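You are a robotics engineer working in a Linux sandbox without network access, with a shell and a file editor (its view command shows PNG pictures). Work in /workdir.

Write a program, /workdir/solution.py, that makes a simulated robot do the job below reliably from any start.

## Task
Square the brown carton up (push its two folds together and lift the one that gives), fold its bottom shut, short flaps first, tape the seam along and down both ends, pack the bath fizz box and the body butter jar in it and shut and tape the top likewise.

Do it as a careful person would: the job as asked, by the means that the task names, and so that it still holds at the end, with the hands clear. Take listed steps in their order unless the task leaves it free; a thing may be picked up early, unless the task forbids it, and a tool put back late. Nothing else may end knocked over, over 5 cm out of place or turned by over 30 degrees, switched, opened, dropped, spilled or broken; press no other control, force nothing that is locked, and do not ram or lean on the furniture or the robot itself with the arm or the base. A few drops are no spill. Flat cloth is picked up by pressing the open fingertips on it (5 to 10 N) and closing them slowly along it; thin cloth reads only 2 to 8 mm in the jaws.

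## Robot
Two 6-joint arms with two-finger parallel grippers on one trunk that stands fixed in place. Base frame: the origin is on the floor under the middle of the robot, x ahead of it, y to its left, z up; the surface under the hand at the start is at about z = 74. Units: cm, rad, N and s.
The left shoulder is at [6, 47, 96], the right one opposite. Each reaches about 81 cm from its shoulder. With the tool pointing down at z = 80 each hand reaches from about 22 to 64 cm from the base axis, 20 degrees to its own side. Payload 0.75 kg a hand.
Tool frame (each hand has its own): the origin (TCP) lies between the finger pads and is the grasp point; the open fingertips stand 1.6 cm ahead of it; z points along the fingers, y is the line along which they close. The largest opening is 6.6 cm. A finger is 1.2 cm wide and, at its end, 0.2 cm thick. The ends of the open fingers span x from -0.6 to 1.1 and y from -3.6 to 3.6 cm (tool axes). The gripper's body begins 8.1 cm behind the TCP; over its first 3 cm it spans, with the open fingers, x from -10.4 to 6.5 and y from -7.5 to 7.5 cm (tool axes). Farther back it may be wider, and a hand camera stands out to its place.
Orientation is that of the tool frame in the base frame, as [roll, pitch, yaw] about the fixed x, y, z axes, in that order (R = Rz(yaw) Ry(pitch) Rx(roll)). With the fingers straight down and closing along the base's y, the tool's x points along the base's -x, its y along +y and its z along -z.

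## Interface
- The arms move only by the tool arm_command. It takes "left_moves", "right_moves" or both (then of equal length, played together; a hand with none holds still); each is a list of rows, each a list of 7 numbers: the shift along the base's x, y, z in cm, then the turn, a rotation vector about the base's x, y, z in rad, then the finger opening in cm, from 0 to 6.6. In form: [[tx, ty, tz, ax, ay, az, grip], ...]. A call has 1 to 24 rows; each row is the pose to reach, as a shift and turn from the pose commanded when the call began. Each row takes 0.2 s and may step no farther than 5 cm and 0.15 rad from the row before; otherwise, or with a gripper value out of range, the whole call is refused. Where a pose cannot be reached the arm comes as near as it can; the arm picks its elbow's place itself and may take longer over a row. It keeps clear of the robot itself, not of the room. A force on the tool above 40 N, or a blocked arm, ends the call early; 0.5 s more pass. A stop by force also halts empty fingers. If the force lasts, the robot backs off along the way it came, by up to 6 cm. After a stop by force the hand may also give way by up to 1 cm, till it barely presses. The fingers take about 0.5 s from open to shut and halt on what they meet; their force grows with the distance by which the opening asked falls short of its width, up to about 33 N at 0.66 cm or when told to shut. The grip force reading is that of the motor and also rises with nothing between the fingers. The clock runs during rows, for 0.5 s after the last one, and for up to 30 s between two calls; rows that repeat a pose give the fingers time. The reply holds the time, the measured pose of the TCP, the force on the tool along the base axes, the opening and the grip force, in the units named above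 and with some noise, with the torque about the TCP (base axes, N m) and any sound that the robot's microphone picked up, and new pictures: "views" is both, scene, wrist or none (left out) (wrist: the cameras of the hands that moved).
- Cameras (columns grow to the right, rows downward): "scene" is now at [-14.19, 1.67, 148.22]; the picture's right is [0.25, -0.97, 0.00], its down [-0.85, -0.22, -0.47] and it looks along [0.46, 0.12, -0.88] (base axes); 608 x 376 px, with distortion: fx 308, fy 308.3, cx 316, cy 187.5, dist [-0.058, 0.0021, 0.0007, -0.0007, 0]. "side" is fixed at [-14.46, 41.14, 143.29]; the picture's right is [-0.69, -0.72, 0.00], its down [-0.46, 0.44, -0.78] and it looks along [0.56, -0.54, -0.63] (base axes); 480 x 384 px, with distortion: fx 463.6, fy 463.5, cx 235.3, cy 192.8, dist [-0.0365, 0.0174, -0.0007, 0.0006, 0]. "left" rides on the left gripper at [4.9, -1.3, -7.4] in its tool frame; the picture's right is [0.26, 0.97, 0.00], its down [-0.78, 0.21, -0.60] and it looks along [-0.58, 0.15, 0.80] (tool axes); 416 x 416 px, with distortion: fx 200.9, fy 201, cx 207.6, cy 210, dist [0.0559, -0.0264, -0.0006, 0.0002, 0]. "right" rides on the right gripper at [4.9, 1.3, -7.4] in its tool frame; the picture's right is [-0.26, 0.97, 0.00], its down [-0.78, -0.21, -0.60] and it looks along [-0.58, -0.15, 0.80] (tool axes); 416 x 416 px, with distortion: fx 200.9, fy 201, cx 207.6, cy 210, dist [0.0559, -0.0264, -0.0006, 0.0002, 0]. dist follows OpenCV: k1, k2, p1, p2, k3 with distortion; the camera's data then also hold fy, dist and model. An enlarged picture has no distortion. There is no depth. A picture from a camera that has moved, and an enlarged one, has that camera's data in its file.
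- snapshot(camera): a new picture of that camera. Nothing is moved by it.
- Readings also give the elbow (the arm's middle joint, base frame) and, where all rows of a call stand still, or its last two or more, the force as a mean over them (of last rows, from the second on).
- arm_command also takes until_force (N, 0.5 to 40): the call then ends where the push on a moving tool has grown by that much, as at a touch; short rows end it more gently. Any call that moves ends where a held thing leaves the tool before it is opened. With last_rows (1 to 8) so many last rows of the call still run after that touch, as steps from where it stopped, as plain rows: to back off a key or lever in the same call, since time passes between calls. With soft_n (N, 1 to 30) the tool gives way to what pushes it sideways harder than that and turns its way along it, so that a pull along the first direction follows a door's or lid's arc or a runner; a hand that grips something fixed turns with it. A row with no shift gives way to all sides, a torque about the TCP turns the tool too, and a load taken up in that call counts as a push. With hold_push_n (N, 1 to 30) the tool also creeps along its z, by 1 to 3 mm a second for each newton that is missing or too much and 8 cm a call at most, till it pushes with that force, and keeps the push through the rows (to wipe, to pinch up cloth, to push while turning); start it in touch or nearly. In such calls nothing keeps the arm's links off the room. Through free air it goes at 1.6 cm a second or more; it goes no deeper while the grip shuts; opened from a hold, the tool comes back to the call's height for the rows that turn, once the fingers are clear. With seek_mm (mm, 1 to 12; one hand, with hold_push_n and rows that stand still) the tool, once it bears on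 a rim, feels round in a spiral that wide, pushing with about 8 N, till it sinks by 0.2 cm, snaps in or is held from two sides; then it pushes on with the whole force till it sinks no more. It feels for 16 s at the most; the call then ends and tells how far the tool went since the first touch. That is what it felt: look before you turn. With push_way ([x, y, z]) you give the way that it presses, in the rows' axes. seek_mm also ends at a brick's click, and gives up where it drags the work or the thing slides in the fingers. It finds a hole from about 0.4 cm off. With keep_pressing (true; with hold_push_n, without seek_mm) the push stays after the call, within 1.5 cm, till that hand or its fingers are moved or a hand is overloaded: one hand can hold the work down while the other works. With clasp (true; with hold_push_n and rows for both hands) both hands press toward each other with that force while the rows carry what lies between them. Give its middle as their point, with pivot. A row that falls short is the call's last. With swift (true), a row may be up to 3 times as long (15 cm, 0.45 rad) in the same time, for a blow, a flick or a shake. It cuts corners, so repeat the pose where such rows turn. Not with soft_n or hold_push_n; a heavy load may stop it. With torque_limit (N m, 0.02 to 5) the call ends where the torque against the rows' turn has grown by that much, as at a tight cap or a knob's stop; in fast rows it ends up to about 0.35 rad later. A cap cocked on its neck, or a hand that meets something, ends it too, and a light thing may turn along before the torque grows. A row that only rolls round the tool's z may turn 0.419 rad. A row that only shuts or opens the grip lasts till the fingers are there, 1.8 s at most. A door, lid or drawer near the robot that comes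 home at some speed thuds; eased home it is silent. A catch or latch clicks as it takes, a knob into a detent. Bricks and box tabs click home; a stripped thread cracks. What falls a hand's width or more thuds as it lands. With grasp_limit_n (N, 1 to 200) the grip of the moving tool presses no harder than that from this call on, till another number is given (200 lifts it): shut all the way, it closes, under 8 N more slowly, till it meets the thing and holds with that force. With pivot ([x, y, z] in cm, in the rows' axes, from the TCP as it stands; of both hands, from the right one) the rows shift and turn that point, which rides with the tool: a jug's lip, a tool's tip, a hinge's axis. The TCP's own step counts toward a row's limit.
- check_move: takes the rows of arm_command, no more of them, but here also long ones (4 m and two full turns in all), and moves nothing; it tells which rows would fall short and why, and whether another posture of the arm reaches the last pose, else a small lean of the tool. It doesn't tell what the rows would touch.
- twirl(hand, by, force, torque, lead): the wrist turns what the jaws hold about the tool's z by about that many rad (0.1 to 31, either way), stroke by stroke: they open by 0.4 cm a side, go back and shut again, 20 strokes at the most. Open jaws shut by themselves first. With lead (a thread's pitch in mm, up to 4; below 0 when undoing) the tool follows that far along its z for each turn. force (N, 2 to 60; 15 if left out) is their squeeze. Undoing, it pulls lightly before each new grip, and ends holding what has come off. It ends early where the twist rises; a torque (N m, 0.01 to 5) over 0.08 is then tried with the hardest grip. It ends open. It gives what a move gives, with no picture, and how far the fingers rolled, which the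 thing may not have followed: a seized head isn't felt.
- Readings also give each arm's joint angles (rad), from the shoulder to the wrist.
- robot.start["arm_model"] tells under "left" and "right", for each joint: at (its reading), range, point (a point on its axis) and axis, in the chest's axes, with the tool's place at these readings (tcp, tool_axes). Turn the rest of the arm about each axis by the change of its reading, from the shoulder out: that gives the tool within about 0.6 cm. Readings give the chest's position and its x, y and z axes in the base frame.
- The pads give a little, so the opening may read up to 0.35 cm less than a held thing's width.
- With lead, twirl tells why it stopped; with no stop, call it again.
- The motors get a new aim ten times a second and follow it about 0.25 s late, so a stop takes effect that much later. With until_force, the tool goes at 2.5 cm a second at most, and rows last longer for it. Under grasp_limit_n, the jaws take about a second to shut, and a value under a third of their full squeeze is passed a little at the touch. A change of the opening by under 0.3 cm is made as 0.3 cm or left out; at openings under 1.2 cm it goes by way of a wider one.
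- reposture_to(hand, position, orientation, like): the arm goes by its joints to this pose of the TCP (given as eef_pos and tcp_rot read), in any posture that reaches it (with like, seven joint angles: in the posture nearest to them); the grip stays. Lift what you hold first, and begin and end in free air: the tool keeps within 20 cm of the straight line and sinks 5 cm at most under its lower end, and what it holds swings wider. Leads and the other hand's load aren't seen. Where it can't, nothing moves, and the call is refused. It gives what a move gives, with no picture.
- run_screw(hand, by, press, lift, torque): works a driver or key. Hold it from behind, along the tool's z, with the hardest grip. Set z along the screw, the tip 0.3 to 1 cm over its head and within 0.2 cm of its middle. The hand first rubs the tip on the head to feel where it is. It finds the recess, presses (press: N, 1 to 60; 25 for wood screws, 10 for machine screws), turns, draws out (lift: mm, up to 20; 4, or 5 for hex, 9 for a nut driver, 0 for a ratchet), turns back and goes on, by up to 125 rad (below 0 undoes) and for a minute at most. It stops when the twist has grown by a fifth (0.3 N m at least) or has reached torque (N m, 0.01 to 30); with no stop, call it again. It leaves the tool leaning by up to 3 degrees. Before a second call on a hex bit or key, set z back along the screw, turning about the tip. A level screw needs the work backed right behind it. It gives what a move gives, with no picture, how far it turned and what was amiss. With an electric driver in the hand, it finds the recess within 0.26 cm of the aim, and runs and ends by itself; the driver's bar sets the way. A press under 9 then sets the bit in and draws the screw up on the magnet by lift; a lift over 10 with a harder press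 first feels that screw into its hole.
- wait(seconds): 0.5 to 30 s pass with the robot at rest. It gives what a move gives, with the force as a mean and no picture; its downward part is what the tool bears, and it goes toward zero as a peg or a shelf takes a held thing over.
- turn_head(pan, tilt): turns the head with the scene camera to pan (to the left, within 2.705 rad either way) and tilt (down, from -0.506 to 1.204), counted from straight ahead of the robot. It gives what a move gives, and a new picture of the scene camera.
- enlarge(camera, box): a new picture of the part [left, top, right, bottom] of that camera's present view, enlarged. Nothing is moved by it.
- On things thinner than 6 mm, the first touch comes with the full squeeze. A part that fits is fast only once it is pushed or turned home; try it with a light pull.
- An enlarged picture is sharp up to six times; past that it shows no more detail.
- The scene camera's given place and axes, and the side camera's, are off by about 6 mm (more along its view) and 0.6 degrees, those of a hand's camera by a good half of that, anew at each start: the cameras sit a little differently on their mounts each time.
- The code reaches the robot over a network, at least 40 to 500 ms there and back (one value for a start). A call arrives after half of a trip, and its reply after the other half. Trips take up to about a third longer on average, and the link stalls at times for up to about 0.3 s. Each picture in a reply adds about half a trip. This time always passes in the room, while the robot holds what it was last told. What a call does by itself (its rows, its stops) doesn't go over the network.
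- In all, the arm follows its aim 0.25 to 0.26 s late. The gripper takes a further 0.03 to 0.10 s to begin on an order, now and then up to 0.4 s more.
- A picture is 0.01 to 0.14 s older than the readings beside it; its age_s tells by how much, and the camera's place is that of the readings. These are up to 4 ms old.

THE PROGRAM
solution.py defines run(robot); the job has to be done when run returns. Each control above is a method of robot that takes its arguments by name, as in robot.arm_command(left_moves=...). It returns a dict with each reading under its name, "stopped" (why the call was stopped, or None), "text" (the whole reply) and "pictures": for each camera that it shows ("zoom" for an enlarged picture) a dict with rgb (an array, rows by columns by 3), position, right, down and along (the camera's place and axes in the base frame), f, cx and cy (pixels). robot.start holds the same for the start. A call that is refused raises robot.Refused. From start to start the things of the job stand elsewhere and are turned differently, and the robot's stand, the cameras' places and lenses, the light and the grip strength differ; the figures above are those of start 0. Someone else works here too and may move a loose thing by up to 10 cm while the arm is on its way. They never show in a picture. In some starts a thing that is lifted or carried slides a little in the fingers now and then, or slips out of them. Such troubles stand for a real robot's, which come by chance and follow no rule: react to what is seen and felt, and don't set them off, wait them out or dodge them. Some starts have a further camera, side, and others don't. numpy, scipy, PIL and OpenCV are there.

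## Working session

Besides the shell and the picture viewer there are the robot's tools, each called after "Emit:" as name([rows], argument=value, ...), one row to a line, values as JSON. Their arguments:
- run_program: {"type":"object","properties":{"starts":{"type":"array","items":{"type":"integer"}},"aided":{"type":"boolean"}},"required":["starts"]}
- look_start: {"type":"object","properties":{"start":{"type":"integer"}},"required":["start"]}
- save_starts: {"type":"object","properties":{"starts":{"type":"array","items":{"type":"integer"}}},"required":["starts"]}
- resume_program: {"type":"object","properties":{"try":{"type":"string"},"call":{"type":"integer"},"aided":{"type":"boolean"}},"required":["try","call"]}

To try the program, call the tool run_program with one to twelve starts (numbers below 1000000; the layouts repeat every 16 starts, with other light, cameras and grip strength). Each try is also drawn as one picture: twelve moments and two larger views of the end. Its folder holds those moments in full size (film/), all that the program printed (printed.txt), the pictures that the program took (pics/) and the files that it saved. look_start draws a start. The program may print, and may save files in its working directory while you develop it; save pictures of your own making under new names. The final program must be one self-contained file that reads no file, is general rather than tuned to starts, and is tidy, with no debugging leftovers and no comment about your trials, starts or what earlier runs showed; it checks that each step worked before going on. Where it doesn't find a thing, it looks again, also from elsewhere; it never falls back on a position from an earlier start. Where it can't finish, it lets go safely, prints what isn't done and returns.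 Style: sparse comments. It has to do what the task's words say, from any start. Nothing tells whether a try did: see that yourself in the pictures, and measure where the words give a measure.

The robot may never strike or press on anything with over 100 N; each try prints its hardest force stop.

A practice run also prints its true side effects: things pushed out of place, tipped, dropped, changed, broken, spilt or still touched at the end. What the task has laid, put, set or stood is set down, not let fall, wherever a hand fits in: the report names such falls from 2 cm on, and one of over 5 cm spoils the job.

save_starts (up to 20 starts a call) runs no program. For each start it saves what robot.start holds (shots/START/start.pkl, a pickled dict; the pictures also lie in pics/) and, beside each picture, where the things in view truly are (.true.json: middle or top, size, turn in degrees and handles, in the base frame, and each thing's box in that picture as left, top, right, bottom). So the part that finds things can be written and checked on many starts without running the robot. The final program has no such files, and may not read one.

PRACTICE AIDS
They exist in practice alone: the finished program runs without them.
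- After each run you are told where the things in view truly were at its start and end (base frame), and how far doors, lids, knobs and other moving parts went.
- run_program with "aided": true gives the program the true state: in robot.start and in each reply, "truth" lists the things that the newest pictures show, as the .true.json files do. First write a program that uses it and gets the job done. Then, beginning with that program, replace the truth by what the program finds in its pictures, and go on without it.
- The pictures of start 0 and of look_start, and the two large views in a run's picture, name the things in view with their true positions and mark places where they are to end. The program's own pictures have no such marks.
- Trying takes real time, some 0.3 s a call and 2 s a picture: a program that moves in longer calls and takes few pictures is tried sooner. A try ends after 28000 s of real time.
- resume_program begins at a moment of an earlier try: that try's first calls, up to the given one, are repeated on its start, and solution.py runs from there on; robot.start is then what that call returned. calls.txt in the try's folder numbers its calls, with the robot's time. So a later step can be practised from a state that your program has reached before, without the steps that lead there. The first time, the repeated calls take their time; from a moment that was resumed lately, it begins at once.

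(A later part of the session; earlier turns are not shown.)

```bash
cd /workdir; ls runs/002_start0 runs/002_start0/pics runs/002_start0/film; cat runs/002_start0/calls.txt; head -c 6000 runs/002_start0/printed.txt
```

```text
runs/002_start0:
calls.txt
film
film.png
pics
printed.txt
solution.py

runs/002_start0/film:
00_0s.png
01_0s.png
02_2s.png
03_2s.png
04_2s.png
05_5s.png
06_5s.png
07_7s.png
08_7s.png
09_7s.png
10_10s.png
11_10s.png

runs/002_start0/pics:
000_left.json
000_left.png
000_right.json
000_right.png
000_scene.json
000_scene.png
000_side.json
000_side.png
001_left.json
001_left.png
001_right.json
001_right.png
001_scene.json
001_scene.png
002_left.json
002_left.png
002_right.json
002_right.png
002_scene.json
002_scene.png
003_scene.json
003_scene.png
004_zoom.json
004_zoom.png
005_zoom.json
005_zoom.png
006_zoom.json
006_zoom.png
007_zoom.json
007_zoom.png
008_zoom.json
008_zoom.png
009_zoom.json
009_zoom.png
010_zoom.json
010_zoom.png
011_zoom.json
011_zoom.png
012_zoom.json
012_zoom.png
1 2.3 s arm_command
2 5.3 s arm_command
3 7.0 s turn_head
4 7.3 s enlarge
5 7.6 s enlarge
6 7.9 s enlarge
7 8.1 s enlarge
8 8.4 s enlarge
9 8.8 s enlarge
10 9.0 s enlarge
11 9.3 s enlarge
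12 9.6 s enlarge
[{'name': 'brown carton', 'centre': [34.3, -10.8, 74.2], 'size': [21.0, 8.6, 0.4], 'yaw': -63.0, 'tilt': 0, 'foot_top_z': [74.0, 74.3]}, {'name': 'bath fizz box', 'centre': [46.1, 22.5, 77.4], 'size': [12.5, 4.8, 5.0], 'yaw': -85.0, 'tilt': 0, 'foot_top_z': [74.9, 79.9]}, {'name': 'brown carton inside', 'top': [31.0, -12.4, 81.8], 'size': [19.8, 13.8], 'yaw': -63.0}, {'name': 'body butter jar', 'centre': [37.0, 22.1, 77.6], 'size': [5.7, 5.7, 5.4], 'yaw': -88.0, 'tilt': 0, 'foot_top_z': [74.9, 80.3]}, {'name': 'brown carton back wall', 'centre': [41.1, -24.1, 75.1], 'moves': 'turns', 'axis': [-0.89, -0.45, 0.0], 'pivot': [45.9, -33.5, 74.9], 'now': 178.0, 'shut_open': [90.0, 0.0]}, {'name': 'brown carton back bottom flap', 'centre': [33.9, -27.8, 75.1], 'handles': [[32.7, -32.2, 75.1]], 'moves': 'turns', 'axis': [0.45, -0.89, 0.0], 'pivot': [37.3, -26.1, 75.1], 'now': 0.0, 'shut_open': [90.0, 0.0]}, {'name': 'brown carton back top flap', 'centre': [48.4, -20.4, 75.1], 'handles': [[51.0, -19.1, 75.1]], 'moves': 'turns', 'axis': [-0.45, 0.89, 0.0], 'pivot': [45.0, -22.2, 75.1], 'now': 0.0, 'shut_open': [90.0, 0.0]}, {'name': 'brown carton left wall', 'centre': [33.0, -8.1, 74.8], 'moves': 'turns', 'axis': [-0.89, -0.45, 0.0], 'pivot': [36.4, -14.8, 74.9], 'now': 2.0, 'shut_open': [90.0, 0.0]}, {'name': 'brown carton front bottom flap', 'centre': [27.1, -14.4, 74.2], 'handles': [[22.9, -12.8, 74.2]], 'moves': 'turns', 'axis': [-0.45, 0.89, 0.0], 'pivot': [30.5, -12.7, 74.2], 'now': 0.0, 'shut_open': [90.0, 0.0]}, {'name': 'brown carton left bottom flap', 'centre': [26.1, -11.6, 74.8], 'handles': [[24.5, -15.1, 74.9]], 'moves': 'turns', 'axis': [0.45, -0.89, 0.03], 'pivot': [29.5, -9.9, 74.8], 'now': 0.0, 'shut_open': [90.0, 0.0]}, {'name': 'order board', 'centre':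 [41.3, 22.3, 74.4], 'size': [15.0, 17.0, 0.9], 'yaw': -88.0, 'tilt': 0, 'foot_top_z': [74.0, 74.9]}, {'name': 'brown carton front top flap', 'centre': [41.6, -7.1, 74.2], 'handles': [[44.2, -5.7, 74.2]], 'moves': 'turns', 'axis': [0.45, -0.89, 0.0], 'pivot': [38.2, -8.8, 74.2], 'now': 0.0, 'shut_open': [90.0, 0.0]}, {'name': 'brown carton left top flap', 'centre': [39.9, -4.6, 74.8], 'handles': [[42.5, -3.2, 74.8]], 'moves': 'turns', 'axis': [-0.45, 0.89, -0.03], 'pivot': [36.5, -6.3, 74.8], 'now': 0.0, 'shut_open': [90.0, 0.0]}, {'name': 'carton leaflet', 'centre': [69.3, -14.0, 87.3], 'size': [42.0, 19.3, 26.5], 'yaw': -85.0, 'tilt': 0, 'foot_top_z': [74.0, 100.5]}, {'name': 'red tape gun', 'centre': [41.0, -48.0, 76.9], 'size': [30.7, 12.5, 5.8], 'yaw': 10.0, 'tilt': 0, 'foot_top_z': [74.0, 79.8], 'handles': [[32.1, -51.3, 76.9]]}]
['Refused', 'start']
clock: 2.3
left_eef_pos: [25.31, 42.37, 106.43]
left_tcp_rot: [3.14, -0.009, 3.138]
left_force: [6.8, -3.1, 3.3]
left_ft_torque: [-0.03, -0.27, -0.01]
left_opening: 6.59
left_gripper_force: 0.1
left_joint angles: [0.234, -0.527, 0.0, 2.047, 0.002, 1.63, 0.23]
left_elbow: [-3.69, 49.3, 124.9]
right_eef_pos: [22.69, -26.95, 112.67]
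right_tcp_rot: [-3.129, -0.014, -3.138]
right_force: [3.7, 2.6, -1.1]
right_ft_torque: [0.31, -0.15, 0.01]
right_opening: 6.59
right_gripper_force: 0.0
right_joint angles: [0.874, -0.291, 0.0, 1.655, 0.003, 1.798, 0.873]
right_elbow: [4.1, -49.2, 126.4]
left joints allow a turn about the tool's z of: [3.142, -2.793]
right joints allow a turn about the tool's z of: [2.094, -3.84]
chest position: [0.0, 0.01, 95.99]
chest axes: [[1.0, 0.0, 0.0], [0.0, 1.0, 0.0], [0.0, 0.0, 1.0]]
head pan, tilt: [0.251, 1.08]
{'stopped': None, 'clock': 2.3, 'left_eef_pos': [25.31, 42.37, 106.43], 'left_tcp_rot': [3.14, -0.009, 3.138], 'left_force': [6.8, -3.1, 3.3], 'left_ft_torque': [-0.03, -0.27, -0.01], 'left_opening': 6.59, 'left_gripper_force': 0.1, 'left_joint angles': [0.234, -0.527, 0.0, 2.047, 0.002, 1.63, 0.23], 'left_elbow': [-3.69, 49.3, 124.9], 'right_eef_pos': [22.69, -26.95, 112.67], 'right_tcp_rot': [-3.129, -0.014, -3.138], 'right_force': [3.7, 2.6, -1.1], 'right_ft_torque': [0.31, -0.15, 0.01], 'right_opening': 6.59, 'right_gripper_force': 0.0, 'right_joint angles': [0.874, -0.291, 0.0, 1.655, 0.003, 1.798, 0.873], 'right_elbow': [4.1, -49.2, 126.4], "left joints allow a turn about the tool's z of": [3.142, -2.793], "right joints allow a turn about the tool's z of": [2.094, -3.84], 'chest position': [0.0, 0.01, 95.99], 'chest axes': [[1.0, 0.0, 0.0], [0.0, 1.0, 0.0], [0.0, 0.0, 1.0]], 'head pan, tilt': [0.251, 1.08], 'truth': [{'name': 'brown carton', 'centre': [34.3, -10.8, 74.2], 'size': [21.0, 8.6, 0.4], 'yaw': -63.0, 'tilt': 0, 'foot_top_z': [74.0, 74.3]}, {'name': 'bath fizz box', 'centre': [46.1, 22.5, 77.4], 'size': [12.5, 4.8, 5.0], 'yaw': -85.0, 'tilt': 0, 'foot_top_z': [74.9, 79.9]}, {'name': 'brown carton inside', 'top': [31.0, -12.4, 81.8], 'size': [19.8, 13.8],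 'yaw': -63.0}, {'name': 'body butter jar', 'centre': [37.0, 22.1, 77.6], 'size': [5.7, 5.7, 5.4], 'yaw': -88.0, 'tilt': 0, 'foot_top_z': [74.9, 80.3]}, {'name': 'brown carton back bottom flap', 'centre': [33.9, -27.8, 75.1], 'handles': [[32.7, -32.2, 75.1]], 'moves': 'turns', 'axis': [0.45, -0.89, 0.0], 'pivot': [37.3, -26.1, 75.1], 'now': 0.0, 'shut_open': [90.0, 0.0]}, {'name': 'brown carton front bottom flap', 'centre': [27.1, -14.4, 74.2], 'handles': [[22.9, -12.8, 74.2]], 'moves': 'turns', 'axis': [-0.45, 0.89, 0.0], 'pivot': [30.5, -12.7, 74.2], 'now': 0.0, 'shut_open': [90.0, 0.0]}, {'name': 'brown carton left bottom flap', 'centre': [26.1, -11.6, 74.8], 'handles': [[24.5, -15.1, 74.9]], 'moves': 'turns', 'axis': [0.45, -0.89, 0.03], 'pivot': [29.5, -9.9, 74.8], 'now': 0.0, 'shut_open': [90.0, 0.0]}, {'name': 'order board', 'centre': [41.3, 22.3, 74.4], 'size': [15.0, 17.0, 0.9], 'yaw': -88.0, 'tilt': 0, 'foot_top_z': [74.0, 74.9]}, {'name': 'brown carton back wall', 'centre': [41.1, -24.1, 75.1], 'moves': 'turns', 'axis': [-0.89, -0.45, 0.0], 'pivot': [45.9, -33.5, 74.9], 'now': 178.0, 'shut_open': [90.0, 0.0]}, {'name': 'brown carton left wall', 'centre': [33.0, -8.1, 74.8], 'mo
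```

View /workdir/runs/002_start0/film.png

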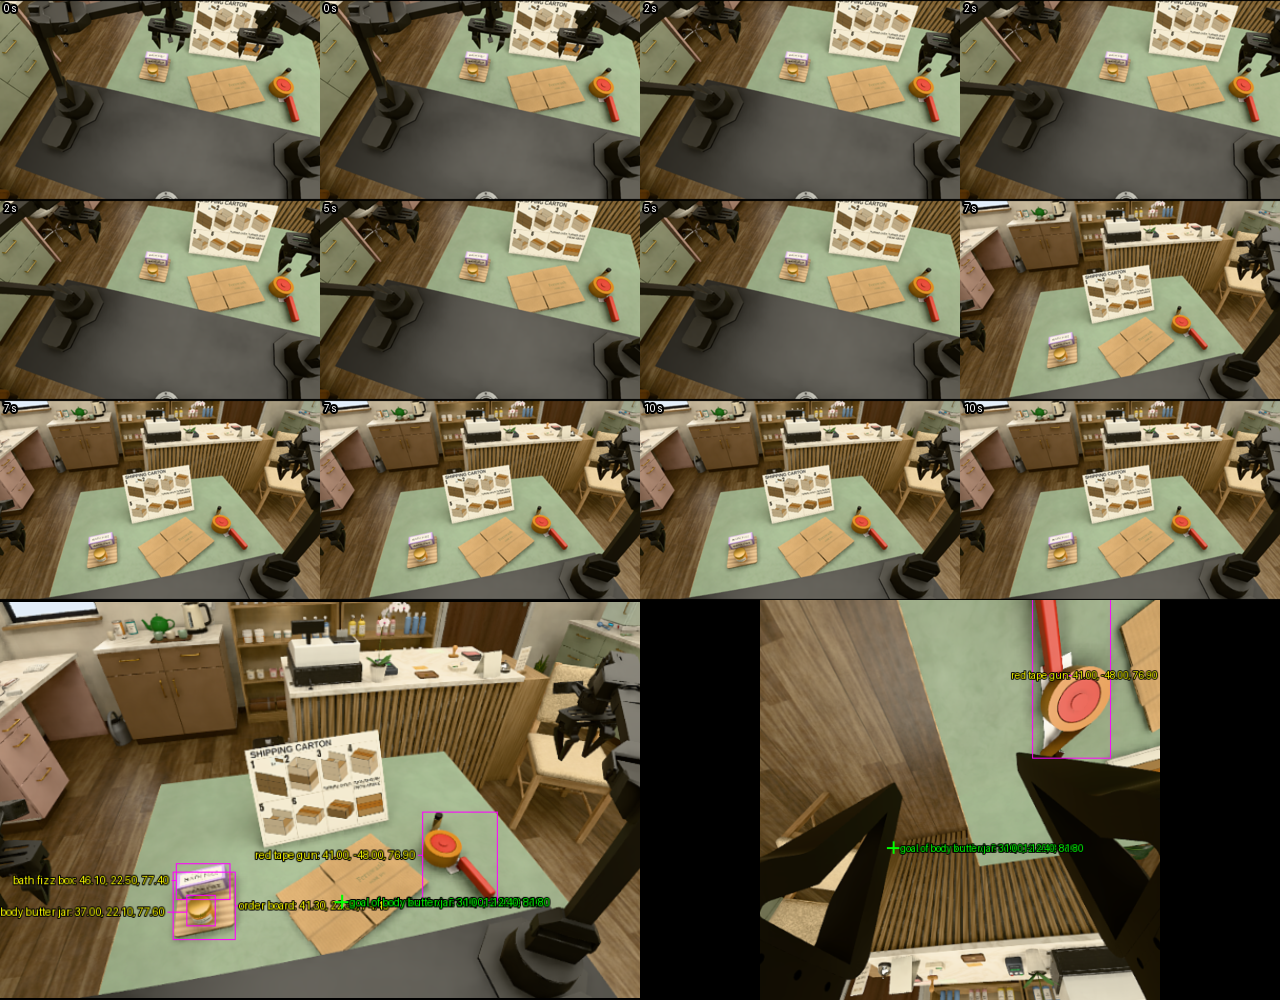

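```bash
cd /workdir; cat > mont.py <<'EOF'
import sys
from PIL import Image, ImageDraw
def mont(files, out, cols=2, scale=1.0):
    ims=[Image.open(f).convert('RGB') for f in files]
    ims=[i.resize((int(i.width*scale),int(i.height*scale)),Image.LANCZOS) for i in ims]
    w=max(i.width for i in ims); h=max(i.height for i in ims)
    W=Image.new('RGB',(w*cols,h*((len(ims)+cols-1)//cols)))
    for j,im in enumerate(ims):
        ImageDraw.Draw(im).text((3,3),files[j].split('/')[-1][:-4],fill=(255,255,0))
        W.paste(im,((j%cols)*w,(j//cols)*h))
    W.save(out)
if __name__=='__main__':
    mont(sys.argv[4:], sys.argv[1], int(sys.argv[2]), float(sys.argv[3]))
EOF
P=runs/002_start0/pics; python3 mont.py pics/m.png 2 1.3 $P/005_zoom.png $P/007_zoom.png $P/006_zoom.png $P/008_zoom.png;  python3 mont.py pics/m2.png 2 1.3 $P/009_zoom.png $P/010_zoom.png $P/011_zoom.png $P/012_zoom.png
```

```text
(no output)
```

View /workdir/pics/m.png

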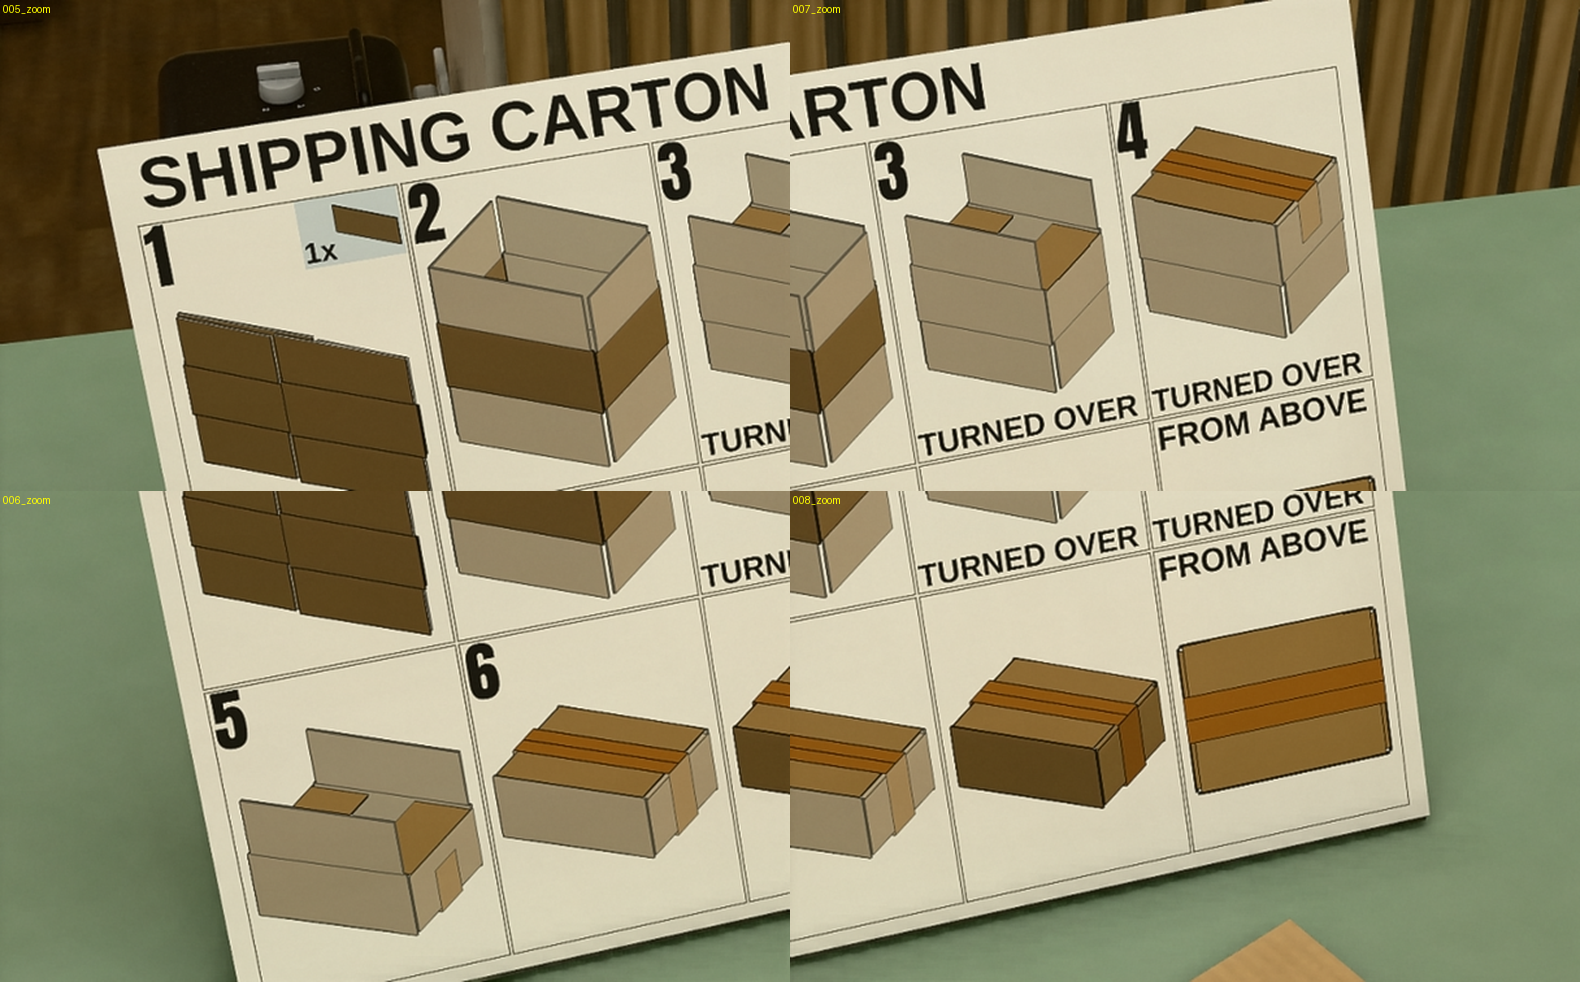

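View /workdir/pics/m2.png

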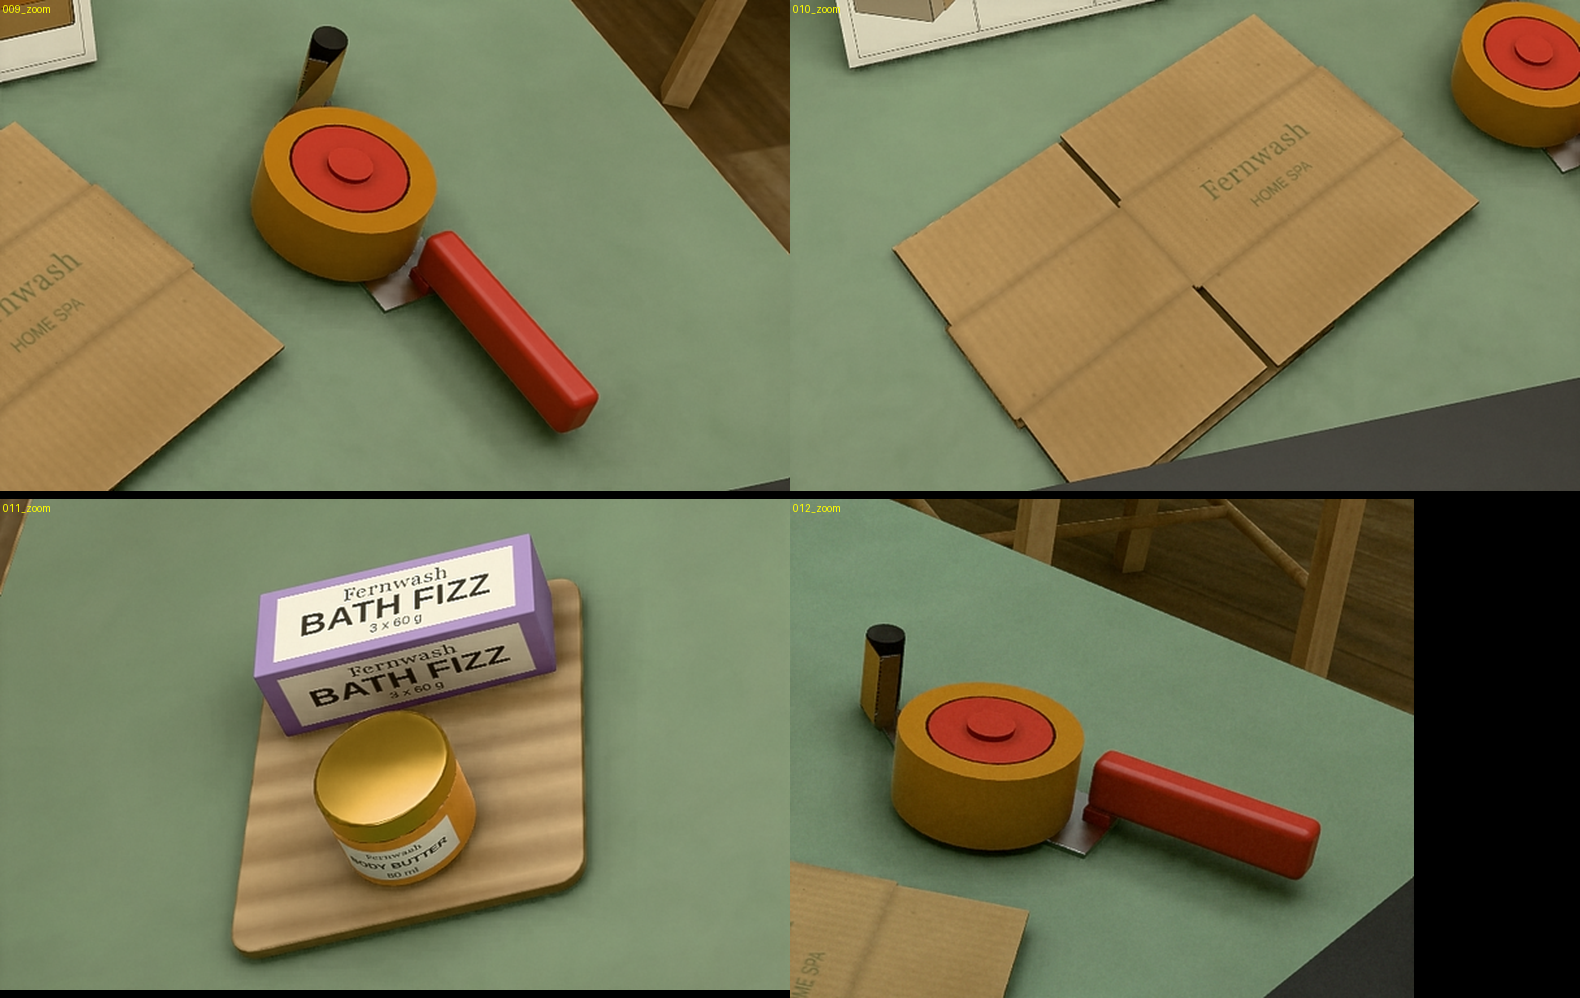

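```bash
mkdir -p /workdir/dev; cd /workdir; cat > dev/lib0.py <<'EOF'
import numpy as np, cv2, json, pickle, os, sys, time
from scipy.spatial.transform import Rotation as Rot
from PIL import Image
np.set_printoptions(precision=2, suppress=True, linewidth=160)
A = lambda *v: np.array(v, float)
def unit(v):
    v = np.asarray(v, float); return v/np.linalg.norm(v)
def rv(v): return Rot.from_rotvec(np.asarray(v,float)).as_matrix()
def logR(R): return Rot.from_matrix(R).as_rotvec()
def Rz(deg): return rv([0,0,np.radians(deg)])
def Ry(deg): return rv([0,np.radians(deg),0])
def Rx(deg): return rv([np.radians(deg),0,0])
def frame(z, y=None, x=None):
    z = unit(z)
    if y is not None:
        y = np.asarray(y,float); y = unit(y - z*(y@z)); x = np.cross(y,z)
    else:
        x = np.asarray(x,float); x = unit(x - z*(x@z)); y = np.cross(z,x)
    return np.column_stack([x,y,z])
DOWN = frame([0,0,-1], y=[0,1,0])
def project(cam, P):
    d = np.asarray(P,float)-cam['position']
    z = d@cam['along']; x = d@cam['right']/z; y = d@cam['down']/z
    if 'dist' in cam:
        k1,k2,p1,p2,k3 = cam['dist']; r2 = x*x+y*y; s = 1+k1*r2+k2*r2*r2+k3*r2**3
        x,y = x*s+2*p1*x*y+p2*(r2+2*x*x), y*s+p1*(r2+2*y*y)+2*p2*x*y
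    return np.stack([cam['cx']+cam['f']*x, cam['cy']+cam.get('fy',cam['f'])*y],-1)

class Rig:
    def __init__(s, robot):
        s.robot = robot; s.r = robot.start
        s.p = {}; s.R = {}; s.g = {}
        s.cams = dict(robot.start.get('pictures',{}))
        for h in ('left','right'):
            s.sync(h); s.g[h] = s.r[h+'_opening']
    def pos(s,h): return np.array(s.r[h+'_eef_pos'])
    def rot(s,h): return Rot.from_euler('xyz', s.r[h+'_tcp_rot']).as_matrix()
    def sync(s,h): s.p[h] = s.pos(h); s.R[h] = s.rot(h)
    def take(s, r):
        if 'left_eef_pos' in r: s.r = r
        s.cams.update(r.get('pictures') or {})
        return r
    def play(s, paths, speed=15., turn=0.6, **kw):
        """paths: hand -> list of (p,R,g) of equal length"""
        rows = {h:[] for h in paths}
        prev = {h:(s.p[h],s.R[h],s.g[h]) for h in paths}
        for i in range(len(next(iter(paths.values())))):
            n = 1; nxt = {}
            for h in paths:
                p,R,g = paths[h][i]; p0,R0,g0 = prev[h]
                p = p0 if p is None else np.asarray(p,float); R = R0 if R is None else R; g = g0 if g is None else g
                nxt[h] = (p,R,g)
                n = max(n, int(np.ceil(np.linalg.norm(p-p0)/min(4.9,speed*0.2)-1e-6)), int(np.ceil(np.linalg.norm(logR(R@R0.T))/min(0.145,turn*0.2)-1e-6)))
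            for h in paths:
                p,R,g = nxt[h]; p0,R0,g0 = prev[h]; w = logR(R@R0.T)
                rows[h] += [(p0+(p-p0)*k/n, rv(w*k/n)@R0, g) for k in range(1,n+1)]
            prev = nxt
        N = len(next(iter(rows.values())))
        for a in range(0,N,24):
            args = {h+'_moves':[[*map(float,p-s.p[h]),*map(float,logR(R@s.R[h].T)),float(min(6.6,max(0,g)))] for p,R,g in rows[h][a:a+24]] for h in rows}
            r = s.take(s.robot.arm_command(**args, **kw))
            for h in rows: s.p[h],s.R[h],s.g[h] = rows[h][a:a+24][-1]
            if r['stopped']:
                print('STOP', r['stopped'])
                for h in rows: s.sync(h)
                break
        return r
    def go(s,h,p=None,R=None,g=None,**kw): return s.play({h:[(p,R,g)]},**kw)
    def by(s,h,d,**kw): return s.go(h,s.p[h]+np.asarray(d,float),**kw)
    def grip(s,h,g,**kw): return s.play({h:[(None,None,g)]*3},**kw)
    def show(s,tag='',hands=('left','right')):
        for h in hands:
            print(f"{tag} t={s.r['clock']} {h[0]} p={s.pos(h)} err={s.pos(h)-s.p[h]} rerr={np.degrees(logR(s.rot(h)@s.R[h].T))} F={s.r[h+'_force']} T={s.r[h+'_ft_torque']} o={s.r[h+'_opening']} gf={s.r[h+'_gripper_force']} q={np.round(np.delete(s.r[h+'_joint angles'],2),2)}")
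    def snap(s,cam):
        return s.take(s.robot.snapshot(camera=cam))['pictures'][cam]
    def zoom(s,cam,P,half):
        c = s.cams[cam]; H,W = c['rgb'].shape[:2]
        u,v = project(c,P); hw = half*c['f']/np.linalg.norm(np.asarray(P)-c['position']); hh = hw*H/W
        box = [int(max(0,u-hw)),int(max(0,v-hh)),int(min(W,u+hw)),int(min(H,v+hh))]
        return s.take(s.robot.enlarge(camera=cam,box=box))['pictures']['zoom']
    def head(s,pan,tilt): return s.take(s.robot.turn_head(pan=pan,tilt=tilt))
    def truth(s):
        return {t['name']:t for t in s.r.get('truth',[])}
EOF
cat > dev/e1.py <<'EOF'
def run(robot):
    g = Rig(robot)
    g.head(-0.3,0.85)
    g.play({'left':[([35,25,105],DOWN,6.6)],'right':[([35,-15,95],DOWN,6.6)]})
    g.show()
    g.zoom('scene',g.pos('right')+A(0,0,8),22)
    g.zoom('side',g.pos('right')+A(0,0,8),22)
    g.go('right',R=Rz(90)@DOWN); g.show()
    g.zoom('scene',g.pos('right')+A(0,0,8),22)
    g.go('right',R=Rz(90)@Rx(-70)@DOWN, p=[35,-15,100]); g.show()
    g.zoom('scene',g.pos('right')+A(0,0,0),22)
    g.go('right',R=Ry(-70)@DOWN, p=[45,-35,100]); g.show()
    g.zoom('scene',g.pos('right')+A(-5,0,0),22)
    # look at the gun
    for p,R in [([47,-48,90],DOWN),([47,-48,90],Ry(25)@DOWN),([52,-55,85],Rz(70)@DOWN),([52,-37,83],Rz(-90)@Ry(-20)@DOWN),([57,-50,88],Ry(60)@DOWN)]:
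        g.go('right',g.p['right']+A(0,0,6))
        g.go('right',A(*p)+A(0,0,6),R)
        g.go('right',p,R); g.show('',['right'])
        g.snap('right')
        try: g.zoom('right',[52,-45.5,77],8)
        except Exception as e: print(e)
EOF
cat dev/lib0.py dev/e1.py > solution.py
```

```text
(no output)
```

Emit:
run_program(starts=[0], aided=true)

```text
start 0: the program ran to its end; ended at 44 s after 35 calls; force stops 0; side effects: none; picture: runs/003_start0/film.png
truly, at the start (base frame, cm): brown carton middle [34.3, -10.8, 74.2], turned -63.0 degrees; bath fizz box middle [46.1, 22.5, 77.4], turned -85.0 degrees; brown carton inside top [31.0, -12.4, 81.8], turned -63.0 degrees; body butter jar middle [37.0, 22.1, 77.6], turned -88.0 degrees; brown carton back wall middle [41.1, -24.1, 75.1], turned to 178.0 degrees (shut 90.0, open 0.0); brown carton back bottom flap middle [33.9, -27.8, 75.1], turned to 0.0 degrees (shut 90.0, open 0.0); brown carton back top flap middle [48.4, -20.4, 75.1], turned to 0.0 degrees (shut 90.0, open 0.0); brown carton left wall middle [33.0, -8.1, 74.8], turned to 2.0 degrees (shut 90.0, open 0.0); brown carton front bottom flap middle [27.1, -14.4, 74.2], turned to 0.0 degrees (shut 90.0, open 0.0); brown carton left bottom flap middle [26.1, -11.6, 74.8], turned to 0.0 degrees (shut 90.0, open 0.0); order board middle [41.3, 22.3, 74.4], turned -88.0 degrees; brown carton front top flap middle [41.6, -7.1, 74.2], turned to 0.0 degrees (shut 90.0, open 0.0); brown carton left top flap middle [39.9, -4.6, 74.8], turned to 0.0 degrees (shut 90.0, open 0.0); carton leaflet middle [69.3, -14.0, 87.3], turned -85.0 degrees; red tape gun middle [41.0, -48.0, 76.9], turned 10.0 degrees
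truly, at the end (base frame, cm): brown carton middle [34.3, -10.8, 74.2], turned -63.0 degrees; bath fizz box middle [46.1, 22.5, 77.4], turned -85.0 degrees; brown carton inside top [31.0, -12.4, 81.8], turned -63.0 degrees; body butter jar middle [37.0, 22.1, 77.6], turned -88.0 degrees; red tape gun middle [41.0, -48.0, 76.9], turned 10.0 degrees; brown carton back wall middle [41.1, -24.1, 75.1], turned to 178.0 degrees (shut 90.0, open 0.0); brown carton back top flap middle [48.4, -20.4, 75.1], turned to 0.0 degrees (shut 90.0, open 0.0); brown carton back bottom flap middle [33.9, -27.8, 75.1], turned to 0.0 degrees (shut 90.0, open 0.0); order board middle [41.3, 22.3, 74.4], turned -88.0 degrees; carton leaflet middle [69.3, -14.0, 87.3], turned -85.0 degrees; brown carton front top flap middle [41.6, -7.1, 74.2], turned to 0.0 degrees (shut 90.0, open 0.0); brown carton left top flap middle [39.9, -4.6, 74.8], turned to 0.0 degrees (shut 90.0, open 0.0); brown carton front bottom flap middle [27.1, -14.4, 74.2], turned to 0.0 degrees (shut 90.0, open 0.0); brown carton left wall middle [33.0, -8.1, 74.8], turned to 2.0 degrees (shut 90.0, open 0.0); brown carton left bottom flap middle [26.1, -11.6, 74.8], turned to 0.0 degrees (shut 90.0, open 0.0)
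truly, parts that move: brown carton back wall turns from 90 (shut) to 0 (open) degrees: 178 at the start, 178 to 178 on the way, 178 at the end; brown carton back bottom flap turns from 90 (shut) to 0 (open) degrees: 0 at the start, 0 to 0 on the way, 0 at the end; brown carton back top flap turns from 90 (shut) to 0 (open) degrees: 0 at the start, 0 to 0 on the way, 0 at the end; brown carton left wall turns from 90 (shut) to 0 (open) degrees: 2 at the start, 2 to 2 on the way, 2 at the end; brown carton front bottom flap turns from 90 (shut) to 0 (open) degrees: 0 at the start, 0 to 0 on the way, 0 at the end; brown carton left bottom flap turns from 90 (shut) to 0 (open) degrees: 0 at the start, 0 to 0 on the way, 0 at the end; brown carton front top flap turns from 90 (shut) to 0 (open) degrees: 0 at the start, 0 to 0 on the way, 0 at the end; brown carton left top flap turns from 90 (shut) to 0 (open) degrees: 0 at the start, 0 to 0 on the way, 0 at the end
 t=3.3 l p=[ 35.14  24.47 104.7 ] err=[ 0.14 -0.53 -0.3 ] rerr=[0.21 0.57 0.09] F=[9.1, -7.9, 2.9] T=[-0.23, -0.22, 0.04] o=6.59 gf=0.0 q=[0.66 0.04 1.57 0.   1.55 0.66]
 t=3.3 r p=[ 35.06 -15.13  95.49] err=[ 0.06 -0.13  0.49] rerr=[ 0.32 -0.29  0.03] F=[0.7, 0.7, 4.7] T=[-0.2, 0.24, -0.01] o=6.59 gf=0.2 q=[0.83 0.28 1.55 0.   1.3  0.83]
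 t=7.4 l p=[ 35.15  24.55 104.69] err=[ 0.15 -0.45 -0.31] rerr=[0.2  0.69 0.2 ] F=[10.0, -7.8, 1.7] T=[-0.24, -0.2, 0.03] o=6.59 gf=0.1 q=[0.65 0.04 1.57 0.   1.55 0.66]
 t=7.4 r p=[ 34.77 -15.15  95.17] err=[-0.23 -0.15  0.17] rerr=[ 0.17  1.41 -0.07] F=[-5.4, -4.2, 0.4] T=[-0.11, 0.0, -0.01] o=6.59 gf=0.1 q=[ 0.83  0.29  1.55  0.02  1.32 -0.75]
 t=10.5 l p=[ 35.15  24.56 104.69] err=[ 0.15 -0.44 -0.31] rerr=[0.2  0.69 0.2 ] F=[9.1, -8.6, 3.4] T=[-0.23, -0.21, 0.06] o=6.59 gf=0.1 q=[0.65 0.04 1.57 0.   1.55 0.66]
 t=10.5 r p=[ 35.12 -15.   100.43] err=[0.12 0.   0.43] rerr=[0.16 1.61 0.68] F=[1.1, 0.7, 4.5] T=[0.09, 0.24, 0.22] o=6.59 gf=0.1 q=[ 1.25  0.1   2.09 -1.43  1.09  0.52]
 t=14.4 l p=[ 35.15  24.56 104.69] err=[ 0.15 -0.44 -0.31] rerr=[0.2  0.69 0.2 ] F=[9.7, -7.3, 2.1] T=[-0.2, -0.17, 0.03] o=6.59 gf=0.0 q=[0.65 0.04 1.57 0.   1.55 0.66]
 t=14.4 r p=[ 45.15 -34.9   99.79] err=[ 0.15  0.1  -0.21] rerr=[-0.64  0.6   0.63] F=[7.2, 5.7, -3.0] T=[-0.02, -0.21, -0.25] o=6.59 gf=0.0 q=[ 0.53 -0.16  2.45 -2.09  0.57  2.36]
 t=19.8 r p=[ 47.08 -48.13  90.91] err=[ 0.08 -0.13  0.91] rerr=[ 0.78 -0.52  0.09] F=[1.9, -1.1, 4.1] T=[-0.03, 0.27, 0.05] o=6.59 gf=0.0 q=[-0.04  0.27  1.73  0.02  1.13 -0.04]
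 t=24.1 r p=[ 46.92 -47.95  90.85] err=[-0.08  0.05  0.85] rerr=[ 0.76 -0.59 -0.26] F=[1.9, 0.0, 3.4] T=[0.08, 0.28, 0.02] o=6.59 gf=0.1 q=[-0.02  0.55  1.34  0.    1.68 -0.03]
 t=29.6 r p=[ 51.9  -54.95  85.59] err=[-0.1   0.05  0.59] rerr=[ 0.86  1.19 -0.12] F=[2.7, 0.6, 4.6] T=[0.0, 0.34, 0.03] o=6.59 gf=0.2 q=[-0.18  0.53  1.51  0.01  1.13 -1.4 ]
 t=37.9 r p=[ 51.87 -37.11  83.67] err=[-0.13 -0.11  0.67] rerr=[-0.8  -0.09  0.33] F=[1.5, 1.2, 3.8] T=[-0.07, 0.33, -0.12] o=6.59 gf=0.0 q=[ 0.35  0.63  1.44 -0.36  1.22  2.07]
 t=43.5 r p=[ 54.62 -44.36  86.35] err=[-2.38  5.64 -1.65] rerr=[-26.43 -27.4  -31.92] F=[3.9, 0.0, 3.7] T=[0.04, 0.31, 0.01] o=6.59 gf=0.0 q=[0.02 1.02 0.64 0.09 2.   0.77]
```

```bash
cd /workdir; R=$(ls -d runs/* | tail -1); cat $R/printed.txt; ls $R/pics/*.png
```

```text
 t=3.3 l p=[ 35.14  24.47 104.7 ] err=[ 0.14 -0.53 -0.3 ] rerr=[0.21 0.57 0.09] F=[9.1, -7.9, 2.9] T=[-0.23, -0.22, 0.04] o=6.59 gf=0.0 q=[0.66 0.04 1.57 0.   1.55 0.66]
 t=3.3 r p=[ 35.06 -15.13  95.49] err=[ 0.06 -0.13  0.49] rerr=[ 0.32 -0.29  0.03] F=[0.7, 0.7, 4.7] T=[-0.2, 0.24, -0.01] o=6.59 gf=0.2 q=[0.83 0.28 1.55 0.   1.3  0.83]
 t=7.4 l p=[ 35.15  24.55 104.69] err=[ 0.15 -0.45 -0.31] rerr=[0.2  0.69 0.2 ] F=[10.0, -7.8, 1.7] T=[-0.24, -0.2, 0.03] o=6.59 gf=0.1 q=[0.65 0.04 1.57 0.   1.55 0.66]
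 t=7.4 r p=[ 34.77 -15.15  95.17] err=[-0.23 -0.15  0.17] rerr=[ 0.17  1.41 -0.07] F=[-5.4, -4.2, 0.4] T=[-0.11, 0.0, -0.01] o=6.59 gf=0.1 q=[ 0.83  0.29  1.55  0.02  1.32 -0.75]
 t=10.5 l p=[ 35.15  24.56 104.69] err=[ 0.15 -0.44 -0.31] rerr=[0.2  0.69 0.2 ] F=[9.1, -8.6, 3.4] T=[-0.23, -0.21, 0.06] o=6.59 gf=0.1 q=[0.65 0.04 1.57 0.   1.55 0.66]
 t=10.5 r p=[ 35.12 -15.   100.43] err=[0.12 0.   0.43] rerr=[0.16 1.61 0.68] F=[1.1, 0.7, 4.5] T=[0.09, 0.24, 0.22] o=6.59 gf=0.1 q=[ 1.25  0.1   2.09 -1.43  1.09  0.52]
 t=14.4 l p=[ 35.15  24.56 104.69] err=[ 0.15 -0.44 -0.31] rerr=[0.2  0.69 0.2 ] F=[9.7, -7.3, 2.1] T=[-0.2, -0.17, 0.03] o=6.59 gf=0.0 q=[0.65 0.04 1.57 0.   1.55 0.66]
 t=14.4 r p=[ 45.15 -34.9   99.79] err=[ 0.15  0.1  -0.21] rerr=[-0.64  0.6   0.63] F=[7.2, 5.7, -3.0] T=[-0.02, -0.21, -0.25] o=6.59 gf=0.0 q=[ 0.53 -0.16  2.45 -2.09  0.57  2.36]
 t=19.8 r p=[ 47.08 -48.13  90.91] err=[ 0.08 -0.13  0.91] rerr=[ 0.78 -0.52  0.09] F=[1.9, -1.1, 4.1] T=[-0.03, 0.27, 0.05] o=6.59 gf=0.0 q=[-0.04  0.27  1.73  0.02  1.13 -0.04]
 t=24.1 r p=[ 46.92 -47.95  90.85] err=[-0.08  0.05  0.85] rerr=[ 0.76 -0.59 -0.26] F=[1.9, 0.0, 3.4] T=[0.08, 0.28, 0.02] o=6.59 gf=0.1 q=[-0.02  0.55  1.34  0.    1.68 -0.03]
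 t=29.6 r p=[ 51.9  -54.95  85.59] err=[-0.1   0.05  0.59] rerr=[ 0.86  1.19 -0.12] F=[2.7, 0.6, 4.6] T=[0.0, 0.34, 0.03] o=6.59 gf=0.2 q=[-0.18  0.53  1.51  0.01  1.13 -1.4 ]
 t=37.9 r p=[ 51.87 -37.11  83.67] err=[-0.13 -0.11  0.67] rerr=[-0.8  -0.09  0.33] F=[1.5, 1.2, 3.8] T=[-0.07, 0.33, -0.12] o=6.59 gf=0.0 q=[ 0.35  0.63  1.44 -0.36  1.22  2.07]
 t=43.5 r p=[ 54.62 -44.36  86.35] err=[-2.38  5.64 -1.65] rerr=[-26.43 -27.4  -31.92] F=[3.9, 0.0, 3.7] T=[0.04, 0.31, 0.01] o=6.59 gf=0.0 q=[0.02 1.02 0.64 0.09 2.   0.77]
runs/003_start0/pics/000_left.png
runs/003_start0/pics/000_right.png
runs/003_start0/pics/000_scene.png
runs/003_start0/pics/000_side.png
runs/003_start0/pics/001_scene.png
runs/003_start0/pics/003_zoom.png
runs/003_start0/pics/004_zoom.png
runs/003_start0/pics/007_zoom.png
runs/003_start0/pics/009_zoom.png
runs/003_start0/pics/012_zoom.png
runs/003_start0/pics/017_right.png
runs/003_start0/pics/018_zoom.png
runs/003_start0/pics/022_right.png
runs/003_start0/pics/023_zoom.png
runs/003_start0/pics/028_right.png
runs/003_start0/pics/029_zoom.png
runs/003_start0/pics/035_right.png
runs/003_start0/pics/036_zoom.png
runs/003_start0/pics/041_right.png
runs/003_start0/pics/042_zoom.png
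```

```bash
cd /workdir; P=runs/003_start0/pics; python3 mont.py pics/m.png 3 1 $P/003_zoom.png $P/004_zoom.png $P/007_zoom.png $P/009_zoom.png $P/012_zoom.png;  python3 mont.py pics/m2.png 4 1 $P/017_right.png $P/018_zoom.png $P/022_right.png $P/023_zoom.png $P/028_right.png $P/029_zoom.png $P/035_right.png $P/036_zoom.png $P/041_right.png $P/042_zoom.png
```

```text
(no output)
```

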